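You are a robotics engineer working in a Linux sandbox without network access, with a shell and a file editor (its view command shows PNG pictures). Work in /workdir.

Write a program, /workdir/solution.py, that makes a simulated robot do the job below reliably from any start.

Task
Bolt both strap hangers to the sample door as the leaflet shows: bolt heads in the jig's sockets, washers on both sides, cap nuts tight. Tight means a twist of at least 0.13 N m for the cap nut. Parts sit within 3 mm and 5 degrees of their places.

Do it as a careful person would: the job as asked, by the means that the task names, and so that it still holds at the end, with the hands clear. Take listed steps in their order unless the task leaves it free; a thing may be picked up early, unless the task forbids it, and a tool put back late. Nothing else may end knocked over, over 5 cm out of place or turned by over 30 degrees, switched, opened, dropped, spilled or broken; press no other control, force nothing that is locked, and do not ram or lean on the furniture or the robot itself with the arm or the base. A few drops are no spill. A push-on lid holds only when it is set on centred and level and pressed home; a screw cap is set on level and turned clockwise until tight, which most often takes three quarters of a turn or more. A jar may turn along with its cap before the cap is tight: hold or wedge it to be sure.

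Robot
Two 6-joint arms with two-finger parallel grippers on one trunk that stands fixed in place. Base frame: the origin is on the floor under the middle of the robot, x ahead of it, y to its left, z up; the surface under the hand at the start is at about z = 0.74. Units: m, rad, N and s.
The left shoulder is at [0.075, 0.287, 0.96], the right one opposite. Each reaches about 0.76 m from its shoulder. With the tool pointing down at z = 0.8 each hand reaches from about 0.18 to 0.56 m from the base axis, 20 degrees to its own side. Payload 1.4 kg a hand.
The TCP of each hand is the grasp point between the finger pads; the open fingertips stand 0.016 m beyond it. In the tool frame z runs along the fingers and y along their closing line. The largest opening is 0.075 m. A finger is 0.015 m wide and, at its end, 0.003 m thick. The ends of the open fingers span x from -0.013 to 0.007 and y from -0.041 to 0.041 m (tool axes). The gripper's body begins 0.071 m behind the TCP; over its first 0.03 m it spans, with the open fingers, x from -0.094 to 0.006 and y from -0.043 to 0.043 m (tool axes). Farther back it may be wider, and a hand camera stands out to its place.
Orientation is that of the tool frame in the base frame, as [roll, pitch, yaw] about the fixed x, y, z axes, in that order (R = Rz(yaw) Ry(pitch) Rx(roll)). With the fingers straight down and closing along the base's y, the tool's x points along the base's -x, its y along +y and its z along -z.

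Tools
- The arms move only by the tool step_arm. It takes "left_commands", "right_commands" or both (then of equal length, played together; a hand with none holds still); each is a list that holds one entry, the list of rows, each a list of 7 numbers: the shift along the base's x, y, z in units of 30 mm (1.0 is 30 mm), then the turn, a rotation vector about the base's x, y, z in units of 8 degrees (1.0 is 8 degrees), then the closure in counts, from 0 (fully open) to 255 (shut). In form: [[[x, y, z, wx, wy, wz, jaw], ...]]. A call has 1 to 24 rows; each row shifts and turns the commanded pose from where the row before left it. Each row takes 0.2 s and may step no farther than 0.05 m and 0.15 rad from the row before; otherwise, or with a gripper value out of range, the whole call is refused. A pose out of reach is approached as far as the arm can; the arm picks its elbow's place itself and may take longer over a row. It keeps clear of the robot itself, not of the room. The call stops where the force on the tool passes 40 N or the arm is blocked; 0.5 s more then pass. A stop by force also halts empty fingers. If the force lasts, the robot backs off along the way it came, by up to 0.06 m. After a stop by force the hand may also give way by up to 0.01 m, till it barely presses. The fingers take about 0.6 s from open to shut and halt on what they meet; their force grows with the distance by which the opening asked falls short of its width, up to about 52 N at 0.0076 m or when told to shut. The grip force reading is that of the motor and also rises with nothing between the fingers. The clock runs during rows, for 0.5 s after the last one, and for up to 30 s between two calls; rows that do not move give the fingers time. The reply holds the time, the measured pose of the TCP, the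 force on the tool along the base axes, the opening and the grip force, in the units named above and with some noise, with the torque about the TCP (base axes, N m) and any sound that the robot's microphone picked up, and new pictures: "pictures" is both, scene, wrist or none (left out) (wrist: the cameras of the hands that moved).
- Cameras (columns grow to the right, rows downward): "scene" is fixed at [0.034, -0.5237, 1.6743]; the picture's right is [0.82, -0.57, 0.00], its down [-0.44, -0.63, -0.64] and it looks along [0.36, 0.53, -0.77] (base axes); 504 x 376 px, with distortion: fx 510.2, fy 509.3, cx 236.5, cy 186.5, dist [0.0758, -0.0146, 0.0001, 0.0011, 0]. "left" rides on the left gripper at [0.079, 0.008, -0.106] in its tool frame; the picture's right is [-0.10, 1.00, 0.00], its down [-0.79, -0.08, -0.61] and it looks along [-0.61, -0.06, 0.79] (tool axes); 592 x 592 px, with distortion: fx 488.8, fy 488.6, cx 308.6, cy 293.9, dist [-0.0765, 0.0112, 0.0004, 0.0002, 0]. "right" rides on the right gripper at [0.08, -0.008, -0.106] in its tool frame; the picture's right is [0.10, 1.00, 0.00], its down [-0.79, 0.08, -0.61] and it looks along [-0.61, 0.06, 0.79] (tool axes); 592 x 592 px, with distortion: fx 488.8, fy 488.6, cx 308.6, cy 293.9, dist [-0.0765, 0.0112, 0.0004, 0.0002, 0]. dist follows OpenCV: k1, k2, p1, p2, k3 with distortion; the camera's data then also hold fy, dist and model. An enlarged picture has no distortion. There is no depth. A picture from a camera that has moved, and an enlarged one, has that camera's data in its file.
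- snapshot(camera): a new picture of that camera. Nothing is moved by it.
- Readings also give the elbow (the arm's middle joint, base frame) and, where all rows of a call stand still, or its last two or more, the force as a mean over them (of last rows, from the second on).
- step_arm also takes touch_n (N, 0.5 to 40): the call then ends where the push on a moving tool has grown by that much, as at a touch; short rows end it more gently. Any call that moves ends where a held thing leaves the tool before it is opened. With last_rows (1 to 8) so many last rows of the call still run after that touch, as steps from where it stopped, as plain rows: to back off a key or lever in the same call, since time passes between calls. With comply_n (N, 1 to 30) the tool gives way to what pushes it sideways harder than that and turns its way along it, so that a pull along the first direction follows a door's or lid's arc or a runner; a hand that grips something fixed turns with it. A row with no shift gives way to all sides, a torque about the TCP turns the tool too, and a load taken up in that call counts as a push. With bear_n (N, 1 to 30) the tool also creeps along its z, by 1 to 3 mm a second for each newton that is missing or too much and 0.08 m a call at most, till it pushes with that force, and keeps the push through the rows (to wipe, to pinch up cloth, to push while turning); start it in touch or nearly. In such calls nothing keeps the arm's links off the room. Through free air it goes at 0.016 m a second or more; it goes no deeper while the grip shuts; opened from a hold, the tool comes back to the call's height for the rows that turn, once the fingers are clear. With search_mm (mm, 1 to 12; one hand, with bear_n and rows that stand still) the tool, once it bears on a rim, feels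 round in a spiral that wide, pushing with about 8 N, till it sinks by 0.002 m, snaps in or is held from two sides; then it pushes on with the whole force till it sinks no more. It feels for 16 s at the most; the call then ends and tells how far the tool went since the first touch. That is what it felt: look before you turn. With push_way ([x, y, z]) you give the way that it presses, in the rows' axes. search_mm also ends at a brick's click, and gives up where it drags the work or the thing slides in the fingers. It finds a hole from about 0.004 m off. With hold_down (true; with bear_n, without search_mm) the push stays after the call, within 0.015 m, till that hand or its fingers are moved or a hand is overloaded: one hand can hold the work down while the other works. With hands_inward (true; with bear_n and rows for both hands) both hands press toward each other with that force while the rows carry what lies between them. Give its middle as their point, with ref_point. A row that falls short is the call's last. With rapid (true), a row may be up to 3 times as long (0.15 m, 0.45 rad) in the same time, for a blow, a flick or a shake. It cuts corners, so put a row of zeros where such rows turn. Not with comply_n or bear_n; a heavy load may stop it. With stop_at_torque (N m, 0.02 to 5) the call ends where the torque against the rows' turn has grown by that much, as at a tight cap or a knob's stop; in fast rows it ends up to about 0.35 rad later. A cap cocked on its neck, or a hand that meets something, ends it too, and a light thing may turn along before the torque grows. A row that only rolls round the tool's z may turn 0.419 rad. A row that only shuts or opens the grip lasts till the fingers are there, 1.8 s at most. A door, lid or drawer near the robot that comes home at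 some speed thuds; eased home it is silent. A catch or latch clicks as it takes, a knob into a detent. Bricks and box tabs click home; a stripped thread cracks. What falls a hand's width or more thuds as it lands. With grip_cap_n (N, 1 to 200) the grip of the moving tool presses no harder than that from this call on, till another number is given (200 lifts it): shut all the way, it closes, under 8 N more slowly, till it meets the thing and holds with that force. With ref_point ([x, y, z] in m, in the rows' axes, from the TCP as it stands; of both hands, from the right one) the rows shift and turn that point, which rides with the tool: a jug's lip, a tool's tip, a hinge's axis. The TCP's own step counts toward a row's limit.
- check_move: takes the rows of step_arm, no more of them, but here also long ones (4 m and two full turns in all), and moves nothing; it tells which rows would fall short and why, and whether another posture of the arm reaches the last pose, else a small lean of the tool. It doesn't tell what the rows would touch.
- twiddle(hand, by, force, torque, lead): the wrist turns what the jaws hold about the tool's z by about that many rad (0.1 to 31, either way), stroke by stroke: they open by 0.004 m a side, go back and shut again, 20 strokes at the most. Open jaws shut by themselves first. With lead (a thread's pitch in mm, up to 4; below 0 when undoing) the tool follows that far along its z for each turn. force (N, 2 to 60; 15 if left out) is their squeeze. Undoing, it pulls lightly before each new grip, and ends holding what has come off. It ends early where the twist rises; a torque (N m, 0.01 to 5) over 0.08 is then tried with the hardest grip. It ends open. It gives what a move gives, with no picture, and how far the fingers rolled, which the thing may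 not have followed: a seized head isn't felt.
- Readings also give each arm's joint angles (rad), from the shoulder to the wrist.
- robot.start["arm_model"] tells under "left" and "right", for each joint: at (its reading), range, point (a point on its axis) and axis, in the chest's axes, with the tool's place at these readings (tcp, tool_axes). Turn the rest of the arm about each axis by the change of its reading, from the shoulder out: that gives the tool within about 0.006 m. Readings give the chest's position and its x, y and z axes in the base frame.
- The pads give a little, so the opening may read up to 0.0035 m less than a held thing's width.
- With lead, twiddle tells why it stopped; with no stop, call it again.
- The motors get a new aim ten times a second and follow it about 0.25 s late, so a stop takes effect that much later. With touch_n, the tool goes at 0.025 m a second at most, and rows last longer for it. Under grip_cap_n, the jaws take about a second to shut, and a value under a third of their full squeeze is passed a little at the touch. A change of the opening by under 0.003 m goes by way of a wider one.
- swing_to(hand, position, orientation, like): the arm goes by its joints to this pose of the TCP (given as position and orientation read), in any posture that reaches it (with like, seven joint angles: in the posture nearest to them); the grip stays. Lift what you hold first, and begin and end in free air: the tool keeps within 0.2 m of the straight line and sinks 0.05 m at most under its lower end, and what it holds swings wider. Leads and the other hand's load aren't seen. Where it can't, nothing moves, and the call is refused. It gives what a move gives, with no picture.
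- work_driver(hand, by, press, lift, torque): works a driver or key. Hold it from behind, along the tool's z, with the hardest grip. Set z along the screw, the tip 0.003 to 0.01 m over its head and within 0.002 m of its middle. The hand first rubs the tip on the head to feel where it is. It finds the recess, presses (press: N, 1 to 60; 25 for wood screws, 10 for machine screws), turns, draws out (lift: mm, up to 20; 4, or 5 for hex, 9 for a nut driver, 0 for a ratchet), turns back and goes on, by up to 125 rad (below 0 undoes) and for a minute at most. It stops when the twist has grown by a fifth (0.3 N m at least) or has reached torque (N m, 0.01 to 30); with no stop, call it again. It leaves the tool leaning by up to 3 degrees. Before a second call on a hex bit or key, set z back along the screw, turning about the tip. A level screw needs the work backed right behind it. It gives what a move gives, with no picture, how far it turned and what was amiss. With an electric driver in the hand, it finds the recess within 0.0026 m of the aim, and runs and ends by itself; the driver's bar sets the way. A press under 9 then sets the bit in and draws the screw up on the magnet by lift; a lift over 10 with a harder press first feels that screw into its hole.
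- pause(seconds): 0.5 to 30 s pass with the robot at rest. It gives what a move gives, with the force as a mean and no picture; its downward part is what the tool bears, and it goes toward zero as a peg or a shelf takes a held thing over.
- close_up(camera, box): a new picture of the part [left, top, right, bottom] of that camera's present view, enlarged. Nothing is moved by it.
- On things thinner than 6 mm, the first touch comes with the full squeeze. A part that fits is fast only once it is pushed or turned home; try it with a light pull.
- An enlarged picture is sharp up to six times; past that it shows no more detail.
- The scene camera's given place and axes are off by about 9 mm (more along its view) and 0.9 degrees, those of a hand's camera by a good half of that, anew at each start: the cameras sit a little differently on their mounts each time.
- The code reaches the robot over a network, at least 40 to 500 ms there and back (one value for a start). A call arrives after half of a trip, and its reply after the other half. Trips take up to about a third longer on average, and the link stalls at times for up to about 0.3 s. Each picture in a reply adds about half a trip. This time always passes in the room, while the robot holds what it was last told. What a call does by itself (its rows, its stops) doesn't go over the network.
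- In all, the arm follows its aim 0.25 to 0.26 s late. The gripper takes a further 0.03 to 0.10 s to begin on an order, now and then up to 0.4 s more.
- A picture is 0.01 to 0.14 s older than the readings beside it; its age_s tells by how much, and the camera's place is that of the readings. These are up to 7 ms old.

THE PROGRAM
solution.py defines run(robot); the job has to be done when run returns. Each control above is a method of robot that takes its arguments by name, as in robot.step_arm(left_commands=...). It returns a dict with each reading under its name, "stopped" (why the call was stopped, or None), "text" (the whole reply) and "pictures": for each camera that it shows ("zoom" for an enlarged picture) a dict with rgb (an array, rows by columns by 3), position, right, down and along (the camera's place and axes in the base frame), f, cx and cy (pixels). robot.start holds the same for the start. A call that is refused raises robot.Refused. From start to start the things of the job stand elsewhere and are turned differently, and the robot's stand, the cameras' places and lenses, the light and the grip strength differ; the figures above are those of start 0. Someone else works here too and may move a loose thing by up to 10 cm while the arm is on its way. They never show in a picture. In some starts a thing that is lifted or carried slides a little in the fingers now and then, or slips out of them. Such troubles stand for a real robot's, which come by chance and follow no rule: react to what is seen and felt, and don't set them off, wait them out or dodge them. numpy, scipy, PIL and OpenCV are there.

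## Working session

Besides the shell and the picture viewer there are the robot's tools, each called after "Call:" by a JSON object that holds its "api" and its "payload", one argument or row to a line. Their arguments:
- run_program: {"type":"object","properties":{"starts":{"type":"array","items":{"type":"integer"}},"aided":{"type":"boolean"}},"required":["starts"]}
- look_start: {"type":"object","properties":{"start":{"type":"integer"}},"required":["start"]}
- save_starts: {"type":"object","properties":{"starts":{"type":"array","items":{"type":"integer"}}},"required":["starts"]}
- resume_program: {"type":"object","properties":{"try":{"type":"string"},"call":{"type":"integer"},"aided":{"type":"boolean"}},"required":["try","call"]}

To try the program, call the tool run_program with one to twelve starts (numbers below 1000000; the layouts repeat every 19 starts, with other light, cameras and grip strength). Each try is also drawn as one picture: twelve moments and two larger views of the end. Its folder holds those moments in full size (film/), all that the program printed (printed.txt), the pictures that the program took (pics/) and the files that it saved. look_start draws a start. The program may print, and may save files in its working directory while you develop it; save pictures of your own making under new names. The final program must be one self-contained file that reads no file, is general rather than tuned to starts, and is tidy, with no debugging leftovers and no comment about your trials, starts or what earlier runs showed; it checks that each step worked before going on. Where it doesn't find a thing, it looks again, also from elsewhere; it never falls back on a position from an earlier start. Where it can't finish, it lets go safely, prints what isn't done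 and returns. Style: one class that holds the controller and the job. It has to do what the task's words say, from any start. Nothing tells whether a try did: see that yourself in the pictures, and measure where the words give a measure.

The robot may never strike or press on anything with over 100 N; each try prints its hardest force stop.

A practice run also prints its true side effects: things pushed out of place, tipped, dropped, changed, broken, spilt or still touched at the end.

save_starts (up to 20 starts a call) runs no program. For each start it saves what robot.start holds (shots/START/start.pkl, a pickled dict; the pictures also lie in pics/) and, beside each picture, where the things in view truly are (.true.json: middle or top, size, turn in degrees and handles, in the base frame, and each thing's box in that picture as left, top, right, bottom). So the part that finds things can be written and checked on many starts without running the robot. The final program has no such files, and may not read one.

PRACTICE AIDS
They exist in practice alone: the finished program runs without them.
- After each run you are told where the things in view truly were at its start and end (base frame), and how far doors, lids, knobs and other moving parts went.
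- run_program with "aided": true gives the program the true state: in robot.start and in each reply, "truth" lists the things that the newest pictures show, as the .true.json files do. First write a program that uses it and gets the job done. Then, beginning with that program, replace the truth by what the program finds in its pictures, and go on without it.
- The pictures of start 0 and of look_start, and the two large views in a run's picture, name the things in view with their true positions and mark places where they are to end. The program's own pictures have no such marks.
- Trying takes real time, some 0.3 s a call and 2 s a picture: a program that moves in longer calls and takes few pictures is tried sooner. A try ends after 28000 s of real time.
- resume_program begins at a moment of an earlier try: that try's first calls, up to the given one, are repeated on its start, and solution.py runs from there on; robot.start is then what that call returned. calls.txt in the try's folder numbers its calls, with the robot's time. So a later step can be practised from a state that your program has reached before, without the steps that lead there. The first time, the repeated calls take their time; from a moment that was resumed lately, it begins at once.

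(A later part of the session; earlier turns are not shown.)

Call:
{"api": "run_program", "payload": {
  "starts": [1004,1008,1009,1012,1013,1017]
}}

```text
start 1004: the program ran to its end; ended at 482 s after 252 calls; force stops 0; side effects: none; picture: runs/022_start1004/film.png
truly, at the start (base frame, m): sample door middle [0.459, 0.363, 0.77], turned -104.0 degrees; strap hanger middle [0.666, 0.387, 0.756], turned 0.0 degrees; strap hanger middle [0.751, 0.387, 0.756], turned 0.0 degrees; door bolt middle [0.516, -0.118, 0.77], turned -84.0 degrees; black washer middle [0.456, -0.12, 0.762], turned -88.0 degrees; black washer middle [0.401, -0.122, 0.762], turned -88.0 degrees; door bolt middle [0.517, -0.166, 0.77], turned -97.0 degrees; black washer middle [0.457, -0.168, 0.762], turned -88.0 degrees; black washer middle [0.402, -0.17, 0.762], turned -88.0 degrees; door bolt middle [0.519, -0.214, 0.77], turned -74.0 degrees; black washer middle [0.459, -0.216, 0.762], turned -88.0 degrees; black washer middle [0.404, -0.218, 0.762], turned -88.0 degrees; door bolt middle [0.521, -0.262, 0.77], turned -90.0 degrees; black washer middle [0.461, -0.264, 0.762], turned -88.0 degrees; black washer middle [0.406, -0.266, 0.762], turned -88.0 degrees; cap nut middle [0.346, -0.124, 0.762], turned -88.0 degrees
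truly, at the end (base frame, m): sample door middle [0.459, 0.363, 0.77], turned -104.0 degrees; strap hanger middle [0.666, 0.387, 0.756], turned 0.0 degrees; strap hanger middle [0.751, 0.387, 0.756], turned 0.0 degrees; door bolt middle [0.516, -0.118, 0.77], turned -84.0 degrees; black washer middle [0.456, -0.121, 0.762], turned -88.0 degrees; black washer middle [0.401, -0.122, 0.762], turned -88.0 degrees; door bolt middle [0.517, -0.166, 0.77], turned -97.0 degrees; black washer middle [0.457, -0.168, 0.762], turned -88.0 degrees; black washer middle [0.402, -0.17, 0.762], turned -88.0 degrees; door bolt middle [0.519, -0.213, 0.77], turned -72.0 degrees; black washer middle [0.459, -0.216, 0.762], turned -88.0 degrees; black washer middle [0.404, -0.218, 0.762], turned -88.0 degrees; door bolt middle [0.593, -0.045, 0.78], turned -150.0 degrees; black washer middle [0.593, -0.045, 0.765], turned -136.0 degrees; black washer middle [0.406, -0.266, 0.762], turned -88.0 degrees; cap nut middle [0.346, -0.124, 0.762], turned -88.0 degrees
Setback: dropped for practice.
Setback: dropped for practice.
Setback: dropped for practice.
calls 252 clock 481.4 real 713 cpu 133

start 1008: the program ran to its end; ended at 576 s after 265 calls; force stops 0; side effects: none; picture: runs/022_start1008/film.png
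truly, at the start (base frame, m): sample door middle [0.406, 0.348, 0.77], turned -103.0 degrees; strap hanger middle [0.68, 0.39, 0.756], turned -4.0 degrees; strap hanger middle [0.764, 0.384, 0.756], turned -4.0 degrees; door bolt middle [0.565, -0.111, 0.77], turned -76.0 degrees; black washer middle [0.506, -0.122, 0.762], turned -80.0 degrees; black washer middle [0.452, -0.131, 0.762], turned -80.0 degrees; door bolt middle [0.573, -0.159, 0.77], turned -89.0 degrees; black washer middle [0.514, -0.169, 0.762], turned -80.0 degrees; black washer middle [0.46, -0.178, 0.762], turned -80.0 degrees; door bolt middle [0.582, -0.206, 0.77], turned -66.0 degrees; black washer middle [0.522, -0.216, 0.762], turned -80.0 degrees; black washer middle [0.468, -0.226, 0.762], turned -80.0 degrees; door bolt middle [0.59, -0.253, 0.77], turned -82.0 degrees; black washer middle [0.531, -0.264, 0.762], turned -80.0 degrees; black washer middle [0.476, -0.273, 0.762], turned -80.0 degrees; cap nut middle [0.398, -0.141, 0.762], turned -80.0 degrees
truly, at the end (base frame, m): sample door middle [0.406, 0.348, 0.77], turned -103.0 degrees; strap hanger middle [0.68, 0.39, 0.756], turned -4.0 degrees; strap hanger middle [0.764, 0.384, 0.756], turned -4.0 degrees; door bolt middle [0.564, -0.112, 0.77], turned -76.0 degrees; black washer middle [0.505, -0.122, 0.762], turned -83.0 degrees; black washer middle [0.451, -0.131, 0.762], turned -80.0 degrees; door bolt middle [0.573, -0.159, 0.77], turned -89.0 degrees; black washer middle [0.506, -0.17, 0.761], turned -23.0 degrees; black washer middle [0.459, -0.179, 0.762], turned -80.0 degrees; door bolt middle [0.581, -0.206, 0.77], turned -66.0 degrees; black washer middle [0.522, -0.216, 0.762], turned -80.0 degrees;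 black washer middle [0.468, -0.226, 0.762], turned -80.0 degrees; door bolt middle [0.593, -0.045, 0.78], turned -151.0 degrees; black washer middle [0.593, -0.045, 0.765], turned -40.0 degrees; black washer middle [0.476, -0.273, 0.762], turned -80.0 degrees; cap nut middle [0.397, -0.141, 0.762], turned -80.0 degrees
Setback: dropped for practice.
Setback: the right arm was stopped: stopped in row 17 (right hand): the arm was blocked (hand on something outside); the commanded pose is now the measured one.
Setback: dropped for practice.
Setback: a nut is not where it was.
calls 265 clock 576.0 real 789 cpu 152

start 1009: the program ran to its end; ended at 464 s after 227 calls; force stops 0; side effects: none; picture: runs/022_start1009/film.png
truly, at the start (base frame, m): sample door middle [0.446, 0.341, 0.77], turned -97.0 degrees; strap hanger middle [0.711, 0.419, 0.756], turned 3.0 degrees; strap hanger middle [0.795, 0.424, 0.756], turned 3.0 degrees; door bolt middle [0.495, -0.124, 0.77], turned -77.0 degrees; black washer middle [0.436, -0.133, 0.762], turned -81.0 degrees; black washer middle [0.382, -0.142, 0.762], turned -81.0 degrees; door bolt middle [0.503, -0.171, 0.77], turned -90.0 degrees; black washer middle [0.444, -0.181, 0.762], turned -81.0 degrees; black washer middle [0.39, -0.19, 0.762], turned -81.0 degrees; door bolt middle [0.511, -0.218, 0.77], turned -67.0 degrees; black washer middle [0.452, -0.228, 0.762], turned -81.0 degrees; black washer middle [0.397, -0.237, 0.762], turned -81.0 degrees; door bolt middle [0.519, -0.266, 0.77], turned -83.0 degrees; black washer middle [0.46, -0.276, 0.762], turned -81.0 degrees; black washer middle [0.405, -0.285, 0.762], turned -81.0 degrees; cap nut middle [0.328, -0.151, 0.762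], turned -81.0 degrees
truly, at the end (base frame, m): sample door middle [0.446, 0.341, 0.77], turned -97.0 degrees; strap hanger middle [0.711, 0.419, 0.756], turned 3.0 degrees; strap hanger middle [0.795, 0.424, 0.756], turned 3.0 degrees; door bolt middle [0.495, -0.124, 0.77], turned -77.0 degrees; black washer middle [0.382, -0.142, 0.762], turned -81.0 degrees; door bolt middle [0.503, -0.171, 0.77], turned -90.0 degrees; black washer middle [0.444, -0.181, 0.762], turned -81.0 degrees; black washer middle [0.39, -0.19, 0.762], turned -81.0 degrees; door bolt middle [0.511, -0.218, 0.77], turned -67.0 degrees; black washer middle [0.452, -0.228, 0.762], turned -81.0 degrees; black washer middle [0.397, -0.237, 0.762], turned -81.0 degrees; door bolt middle [0.533, -0.045, 0.78], turned 30.0 degrees; black washer middle [0.533, -0.045, 0.765], turned -131.0 degrees; black washer middle [0.405, -0.285, 0.762], turned -81.0 degrees; cap nut middle [0.328, -0.151, 0.762], turned -81.0 degrees; cap nut middle [0.335, -0.199, 0.762], turned -64.0 degrees
Setback: dropped for practice.
Setback: dropped for practice.
Setback: dropped for practice.
calls 227 clock 463.9 real 687 cpu 152

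start 1012: the program ran to its end; ended at 515 s after 252 calls; force stops 0; side effects: none; picture: runs/022_start1012/film.png
truly, at the start (base frame, m): sample door middle [0.517, 0.341, 0.77], turned -96.0 degrees; strap hanger middle [0.709, 0.389, 0.756], turned -3.0 degrees; strap hanger middle [0.794, 0.386, 0.756], turned -3.0 degrees; door bolt middle [0.546, -0.126, 0.77], turned -81.0 degrees; black washer middle [0.486, -0.131, 0.762], turned -85.0 degrees; black washer middle [0.431, -0.136, 0.762], turned -85.0 degrees; door bolt middle [0.55, -0.174, 0.77], turned -94.0 degrees; black washer middle [0.49, -0.179, 0.762], turned -85.0 degrees; black washer middle [0.435, -0.184, 0.762], turned -85.0 degrees; door bolt middle [0.554, -0.222, 0.77], turned -71.0 degrees; black washer middle [0.494, -0.227, 0.762], turned -85.0 degrees; black washer middle [0.44, -0.232, 0.762], turned -85.0 degrees; door bolt middle [0.558, -0.27, 0.77], turned -87.0 degrees; black washer middle [0.499, -0.275, 0.762], turned -85.0 degrees; black washer middle [0.444, -0.28, 0.762], turned -85.0 degrees; cap nut middle [0.376, -0.141, 0.762], turned -85.0 degrees
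truly, at the end (base frame, m): sample door middle [0.517, 0.341, 0.77], turned -96.0 degrees; strap hanger middle [0.709, 0.389, 0.756], turned -3.0 degrees; strap hanger middle [0.794, 0.386, 0.756], turned -3.0 degrees; door bolt middle [0.546, -0.126, 0.77], turned -81.0 degrees; black washer middle [0.486, -0.131, 0.762], turned -85.0 degrees; black washer middle [0.431, -0.136, 0.762], turned -85.0 degrees; door bolt middle [0.55, -0.174, 0.77], turned -94.0 degrees; black washer middle [0.49, -0.179, 0.762], turned -85.0 degrees; black washer middle [0.435, -0.184, 0.762], turned -85.0 degrees; door bolt middle [0.554, -0.222, 0.77], turned -71.0 degrees; black washer middle [0.494, -0.227, 0.762], turned -85.0 degrees; black washer middle [0.44, -0.232, 0.762], turned -85.0 degrees; door bolt middle [0.593, -0.045, 0.78], turned -92.0 degrees; black washer middle [0.57, -0.102, 0.75], turned -58.0 degrees; black washer middle [0.444, -0.28, 0.762], turned -85.0 degrees; cap nut middle [0.376, -0.141, 0.762], turned -85.0 degrees
Setback: dropped for practice.
Setback: dropped for practice.
gave up a washer is not to be found
Setback: dropped for practice.
calls 252 clock 514.8 real 769 cpu 216

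start 1013: the program ran to its end; ended at 583 s after 311 calls; force stops 0; side effects: none; picture: runs/022_start1013/film.png
truly, at the start (base frame, m): sample door middle [0.438, 0.361, 0.77], turned -100.0 degrees; strap hanger middle [0.707, 0.423, 0.756], turned 1.0 degrees; strap hanger middle [0.792, 0.424, 0.756], turned 1.0 degrees; door bolt middle [0.497, -0.131, 0.77], turned -83.0 degrees; black washer middle [0.437, -0.134, 0.762], turned -87.0 degrees; black washer middle [0.382, -0.137, 0.762], turned -87.0 degrees; door bolt middle [0.499, -0.179, 0.77], turned -96.0 degrees; black washer middle [0.439, -0.182, 0.762], turned -87.0 degrees; black washer middle [0.384, -0.185, 0.762], turned -87.0 degrees; door bolt middle [0.502, -0.227, 0.77], turned -73.0 degrees; black washer middle [0.442, -0.23, 0.762], turned -87.0 degrees; black washer middle [0.387, -0.233, 0.762], turned -87.0 degrees; door bolt middle [0.504, -0.275, 0.77], turned -89.0 degrees; black washer middle [0.444, -0.278, 0.762], turned -87.0 degrees; black washer middle [0.389, -0.281, 0.762], turned -87.0 degrees; cap nut middle [0.327, -0.14, 0.762], turned -87.0 degrees
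truly, at the end (base frame, m): sample door middle [0.438, 0.361, 0.77], turned -100.0 degrees; strap hanger middle [0.707, 0.423, 0.756], turned 1.0 degrees; strap hanger middle [0.792, 0.424, 0.756], turned 1.0 degrees; door bolt middle [0.497, -0.131, 0.77], turned -83.0 degrees; black washer middle [0.437, -0.134, 0.762], turned -87.0 degrees; black washer middle [0.382, -0.137, 0.762], turned -87.0 degrees; door bolt middle [0.499, -0.179, 0.77], turned -96.0 degrees; black washer middle [0.439, -0.182, 0.762], turned -87.0 degrees; black washer middle [0.384, -0.185, 0.762], turned -87.0 degrees; door bolt middle [0.502, -0.225, 0.77], turned -72.0 degrees; black washer middle [0.442, -0.23, 0.762], turned -87.0 degrees; black washer middle [0.387, -0.233, 0.762], turned -87.0 degrees; door bolt middle [0.533, -0.045, 0.78], turned -150.0 degrees; black washer middle [0.533, -0.045, 0.765], turned -133.0 degrees; black washer middle [0.389, -0.281, 0.762], turned -87.0 degrees; cap nut middle [0.327, -0.14, 0.762], turned -87.0 degrees
Setback: dropped for practice.
Setback: dropped for practice.
Setback: a washer is not in the hand.
Setback: dropped for practice.
calls 311 clock 582.5 real 788 cpu 137

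start 1017: the program ran to its end; ended at 956 s after 398 calls; force stops 1, the hardest at 40 N; side effects: none; picture: runs/022_start1017/film.png
truly, at the start (base frame, m): sample door middle [0.515, 0.326, 0.77], turned -87.0 degrees; strap hanger middle [0.713, 0.398, 0.756], turned 11.0 degrees; strap hanger middle [0.796, 0.414, 0.756], turned 11.0 degrees; door bolt middle [0.629, -0.173, 0.77], turned -102.0 degrees; black washer middle [0.571, -0.157, 0.762], turned -106.0 degrees; black washer middle [0.518, -0.142, 0.762], turned -106.0 degrees; door bolt middle [0.616, -0.219, 0.77], turned -115.0 degrees; black washer middle [0.558, -0.203, 0.762], turned -106.0 degrees; black washer middle [0.505, -0.188, 0.762], turned -106.0 degrees; door bolt middle [0.603, -0.265, 0.77], turned -92.0 degrees; black washer middle [0.545, -0.249, 0.762], turned -106.0 degrees; black washer middle [0.492, -0.235, 0.762], turned -106.0 degrees; door bolt middle [0.59, -0.312, 0.77], turned -108.0 degrees; black washer middle [0.532, -0.295, 0.762], turned -106.0 degrees; black washer middle [0.479, -0.281, 0.762], turned -106.0 degrees; cap nut middle [0.465, -0.127, 0.762], turned -106.0 degrees
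truly, at the end (base frame, m): sample door middle [0.515, 0.326, 0.77], turned -87.0 degrees; strap hanger middle [0.713, 0.398, 0.756], turned 11.0 degrees; strap hanger middle [0.796, 0.414, 0.756], turned 11.0 degrees; door bolt middle [0.628, -0.173, 0.77], turned -102.0 degrees; black washer middle [0.57, -0.156, 0.762], turned -106.0 degrees; black washer middle [0.517, -0.142, 0.762], turned -106.0 degrees; door bolt middle [0.615, -0.219, 0.77], turned -115.0 degrees; black washer middle [0.557, -0.203, 0.762], turned -106.0 degrees; black washer middle [0.504, -0.188, 0.762], turned -106.0 degrees; door bolt middle [0.602, -0.265, 0.77], turned -92.0 degrees; black washer middle [0.544, -0.249, 0.762], turned -106.0 degrees; black washer middle [0.492, -0.234, 0.762], turned -106.0 degrees; door bolt middle [0.533, -0.045, 0.78], turned -90.0 degrees; black washer middle [0.532, -0.045, 0.765], turned 5.0 degrees; black washer middle [0.479, -0.28, 0.762], turned -106.0 degrees; cap nut middle [0.464, -0.127, 0.762], turned -106.0 degrees
Setback: dropped for practice.
Setback: a washer is not where it was.
Setback: dropped for practice.
Setback: a washer is not where it was.
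Setback: a washer is not where it was.
Setback: the right arm was stopped: stopped in row 4 (right hand): the force on the tool passed its limit at 40 N (the readings are from after the stop); the commanded pose is now the measured one.
Setback: a washer is not where it was.
Setback: a washer is not where it was.
Setback: a washer is not where it was.
Setback: a washer is not where it was.
Setback: dropped for practice.
calls 398 clock 955.4 real 1102 cpu 226
```

```bash
cd /workdir; for s in 1004 1008 1009 1012 1013 1017; do echo == $s; grep "DROP\|FOUND\|SETBACK\|PICK\|RETRIEVE\|DONE\|GAVE" runs/022_start$s/log.txt | grep -v "for practice" | sed 's/  */ /g; s/\.[0-9]*//g' | cut -d' ' -f1,3- | cut -c1-60 | head -36 | tr '\n' ';'; echo; done
```

```text
== 1004
15 PICK right bolt [ 518 -259 748] 5 33;33 DROP bolt lift [ 519 -263 776];45 FOUND bolt [ 520 -262 756] tilt 90;45 RETRIEVE 4 room 9;46 PICK right bolt [ 520 -262 756] 89 45;76 FOUND bolt [362 7 747] tilt 93;76 RETRIEVE 6 room 48;76 PICK left bolt [362 7 747] -49 45;109 FOUND bolt [338 33 740] tilt 0;109 PICK right bolt [338 33 740] 50 33;134 DONE bolt;134 PICK right washer [ 459 -262 760] 5 33;146 DROP washer mid [ 525 -149 854];157 FOUND washer [ 525 -147 751] tilt 1;157 RETRIEVE 6 room 8;158 PICK right washer [ 525 -147 751] 63 35;177 PICK right washer [341 30 740] 50 33;204 DONE washer;204 PICK right nut [ 348 -268 751] 6 36;222 DROP nut lift [ 352 -271 780];234 FOUND nut [ 349 -270 751] tilt 0;234 PICK right nut [ 349 -270 751] 6 36;252 DONE nut;
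== 1008
15 PICK right bolt [ 587 -252 748 ] 5 36;28 DROP bolt lift [ 588 -247 775 ];40 FOUND bolt [ 598 -267 760] tilt 112;40 RETRIEVE 4 room 5;41 PICK right bolt [ 598 -267 760] 67 45;73 FOUND bolt [357 51 747] tilt 95;73 RETRIEVE 6 room 48;74 PICK right bolt [357 51 747] 50 45;100 FOUND bolt [329 29 740] tilt 0;100 PICK right bolt [329 29 740] 51 36;125 DONE bolt;125 PICK right washer [ 525 -263 760] 5 33;137 SETBACK the right arm was stopped: stopped in row 17 (ri;151 PICK right washer [334 22 740] 50 33;173 DONE washer;173 PICK right nut [ 416 -281 751 ] 3 36;190 DROP nut side [342 35 765];202 FOUND nut [341 26 749] tilt 90;202 RETRIEVE 6 room 44;202 PICK left nut [341 26 749] -52 45;232 FOUND nut [329 25 740] tilt 0;232 PICK right nut [329 25 740] 50 36;234 SETBACK a nut is not where it was;246 FOUND nut [385 107 739] tilt 0;246 PICK right nut [385 107 739] 51 36;265 DONE nut;
== 1009
15 PICK right bolt [ 514 -271 748] 4 24;26 DROP bolt lift [ 519 -271 775 ];41 FOUND bolt [ 509 -267 756 ] tilt 87;41 RETRIEVE 6 room 7;42 PICK right bolt [ 509 -267 756 ] 4 25;72 FOUND bolt [332 40 740] tilt 1;72 PICK right bolt [332 40 740] 51 24;94 DONE bolt;94 PICK right washer [ 455 -279 761] 3 24;104 DROP washer edge [414 84 754];117 FOUND washer [404 86 740] tilt 1;117 RETRIEVE 4 room 4;118 PICK left washer [404 86 740] 3 45;136 PICK right washer [337 33 740] 50 24;165 DONE washer;165 PICK right nut [ 346 -296 751] 1 24;178 DROP nut mid [ 462 -142 808];190 FOUND nut [ 457 -141 751] tilt 1;190 RETRIEVE 6 room 5;191 PICK right nut [ 457 -141 751] 16 15;209 PICK right nut [337 22 741] 49 24;227 DONE nut;
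== 1012
15 PICK right bolt [ 555 -267 748] 4 36;33 DROP bolt lift [ 558 -263 774];45 FOUND bolt [ 562 -283 760] tilt 113;45 RETRIEVE 4 room 4;46 PICK right bolt [ 562 -283 760] 60 45;72 FOUND bolt [357 50 746] tilt 93;72 RETRIEVE 6 room 46;73 PICK right bolt [357 50 746] 49 45;102 FOUND bolt [332 30 740] tilt 0;102 PICK right bolt [332 30 740] 51 36;127 DONE bolt;127 PICK right washer [ 497 -273 760 ] 3 33;143 DROP washer mid [ 563 -104 855];203 GAVE UP a washer is not to be found;207 PICK right nut [ 388 -283 751] 3 36;220 DROP nut mid [ 515 -128 807];232 FOUND nut [ 510 -127 751] tilt 1;232 PICK right nut [ 510 -127 751] 21 36;252 DONE nut;
== 1013
15 PICK right bolt [ 499 -273 748] 4 24;28 DROP bolt lift [ 498 -280 776];40 FOUND bolt [ 497 -276 756] tilt 92;40 RETRIEVE 4 room 7;41 PICK right bolt [ 497 -276 756] 88 45;70 FOUND bolt [359 1 747] tilt 93;70 RETRIEVE 6 room 47;70 PICK left bolt [359 1 747] -42 45;99 FOUND bolt [331 26 741] tilt 0;99 PICK right bolt [331 26 741] 50 24;122 DONE bolt;122 PICK right washer [ 437 -279 760] 3 21;134 DROP washer edge [410 72 756];147 FOUND washer [411 71 744] tilt 23;147 RETRIEVE -0 room -2;148 PICK left washer [411 71 744] -49 25;188 SETBACK a washer is not in the hand;201 FOUND washer [408 72 747] tilt 46;201 RETRIEVE 4 room 3;202 PICK left washer [408 72 747] -2 45;224 PICK right washer [330 35 740] 51 21;247 DONE washer;247 PICK right nut [ 328 -285 751] 3 24;260 DROP nut lift [ 325 -284 783];272 FOUND nut [ 323 -283 751] tilt 1;272 RETRIEVE 6 room 18;273 PICK right nut [ 323 -283 751] 58 15;291 PICK right nut [334 23 740] 50 24;311 DONE nut;
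== 1017
15 PICK right bolt [ 585 -311 748] -1 24;26 DROP bolt lift [ 539 -306 760];38 FOUND bolt [ 535 -307 752] tilt 0;38 PICK right bolt [ 535 -307 752] -1 24;62 DONE bolt;62 PICK right washer [ 524 -294 761] 1 24;64 SETBACK a washer is not where it was;77 FOUND washer [ 522 -291 760] tilt 43;77 RETRIEVE 6 room 8;78 PICK right washer [ 522 -291 760] -51 35;103 FOUND washer [331 25 740] tilt 0;103 PICK right washer [331 25 740] 50 24;115 DROP washer edge [410 2 756 ];134 FOUND washer [404 2 747] tilt 33;134 RETRIEVE 5 room 4;134 PICK left washer [404 2 747] -1 45;137 SETBACK a washer is not where it was;149 FOUND washer [404 2 747] tilt 34;149 RETRIEVE 5 room 4;149 PICK left washer [404 2 747] -2 45;152 SETBACK a washer is not where it was;169 FOUND washer [405 3 744 ] tilt 23;169 RETRIEVE -0 room -1;170 PICK right washer [405 3 744 ] 51 35;173 SETBACK the right arm was stopped: stopped in row 4 (rig;184 FOUND washer [402 1 749] tilt 32;184 RETRIEVE 4 room 3;184 PICK left washer [402 1 749] -9 45;187 SETBACK a washer is not where it was;210 FOUND washer [403 2 746] tilt 34;210 RETRIEVE 5 room 4;210 PICK left washer [403 2 746] -2 45;213 SETBACK a washer is not where it was;231 FOUND washer [403 1 746] tilt 33;231 RETRIEVE 4 room 3;232 PICK right washer [403 1 746] 6 45;
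```

```bash
cd /workdir && cp -r src src_022 && wc -l src/*.py && cat build.sh && df -h . | tail -1
```

```text
   437 src/a_geo.py
   259 src/b_model.py
   468 src/c_control.py
   753 src/d_job.py
   150 src/dev.py
    50 src/scenario.py
    52 src/scenario_drop.py
  2169 total
#!/bin/bash
# build.sh [final]
cd /workdir
python - "$1" <<'P'
import sys,re
parts=[open('src/'+n).read().strip('\n') for n in ('a_geo.py','b_model.py','c_control.py','d_job.py')]
s=parts[0]+'\n\n\n'+parts[1]+'\n\n\n'+parts[2]+'\n\n'+parts[3]+'\n'
if sys.argv[1]=='final':
    s=''.join(l for l in s.splitlines(True) if '# DEV' not in l)
else:
    s+='\n\n'+open('src/dev.py').read()
    open('dev/job.py','w').write(s)
open('solution.py','w').write(s)
compile(s,'solution.py','exec'); print(len(s.splitlines()),'lines')
P
/dev/vda        252G   33G   49G  40% /
```

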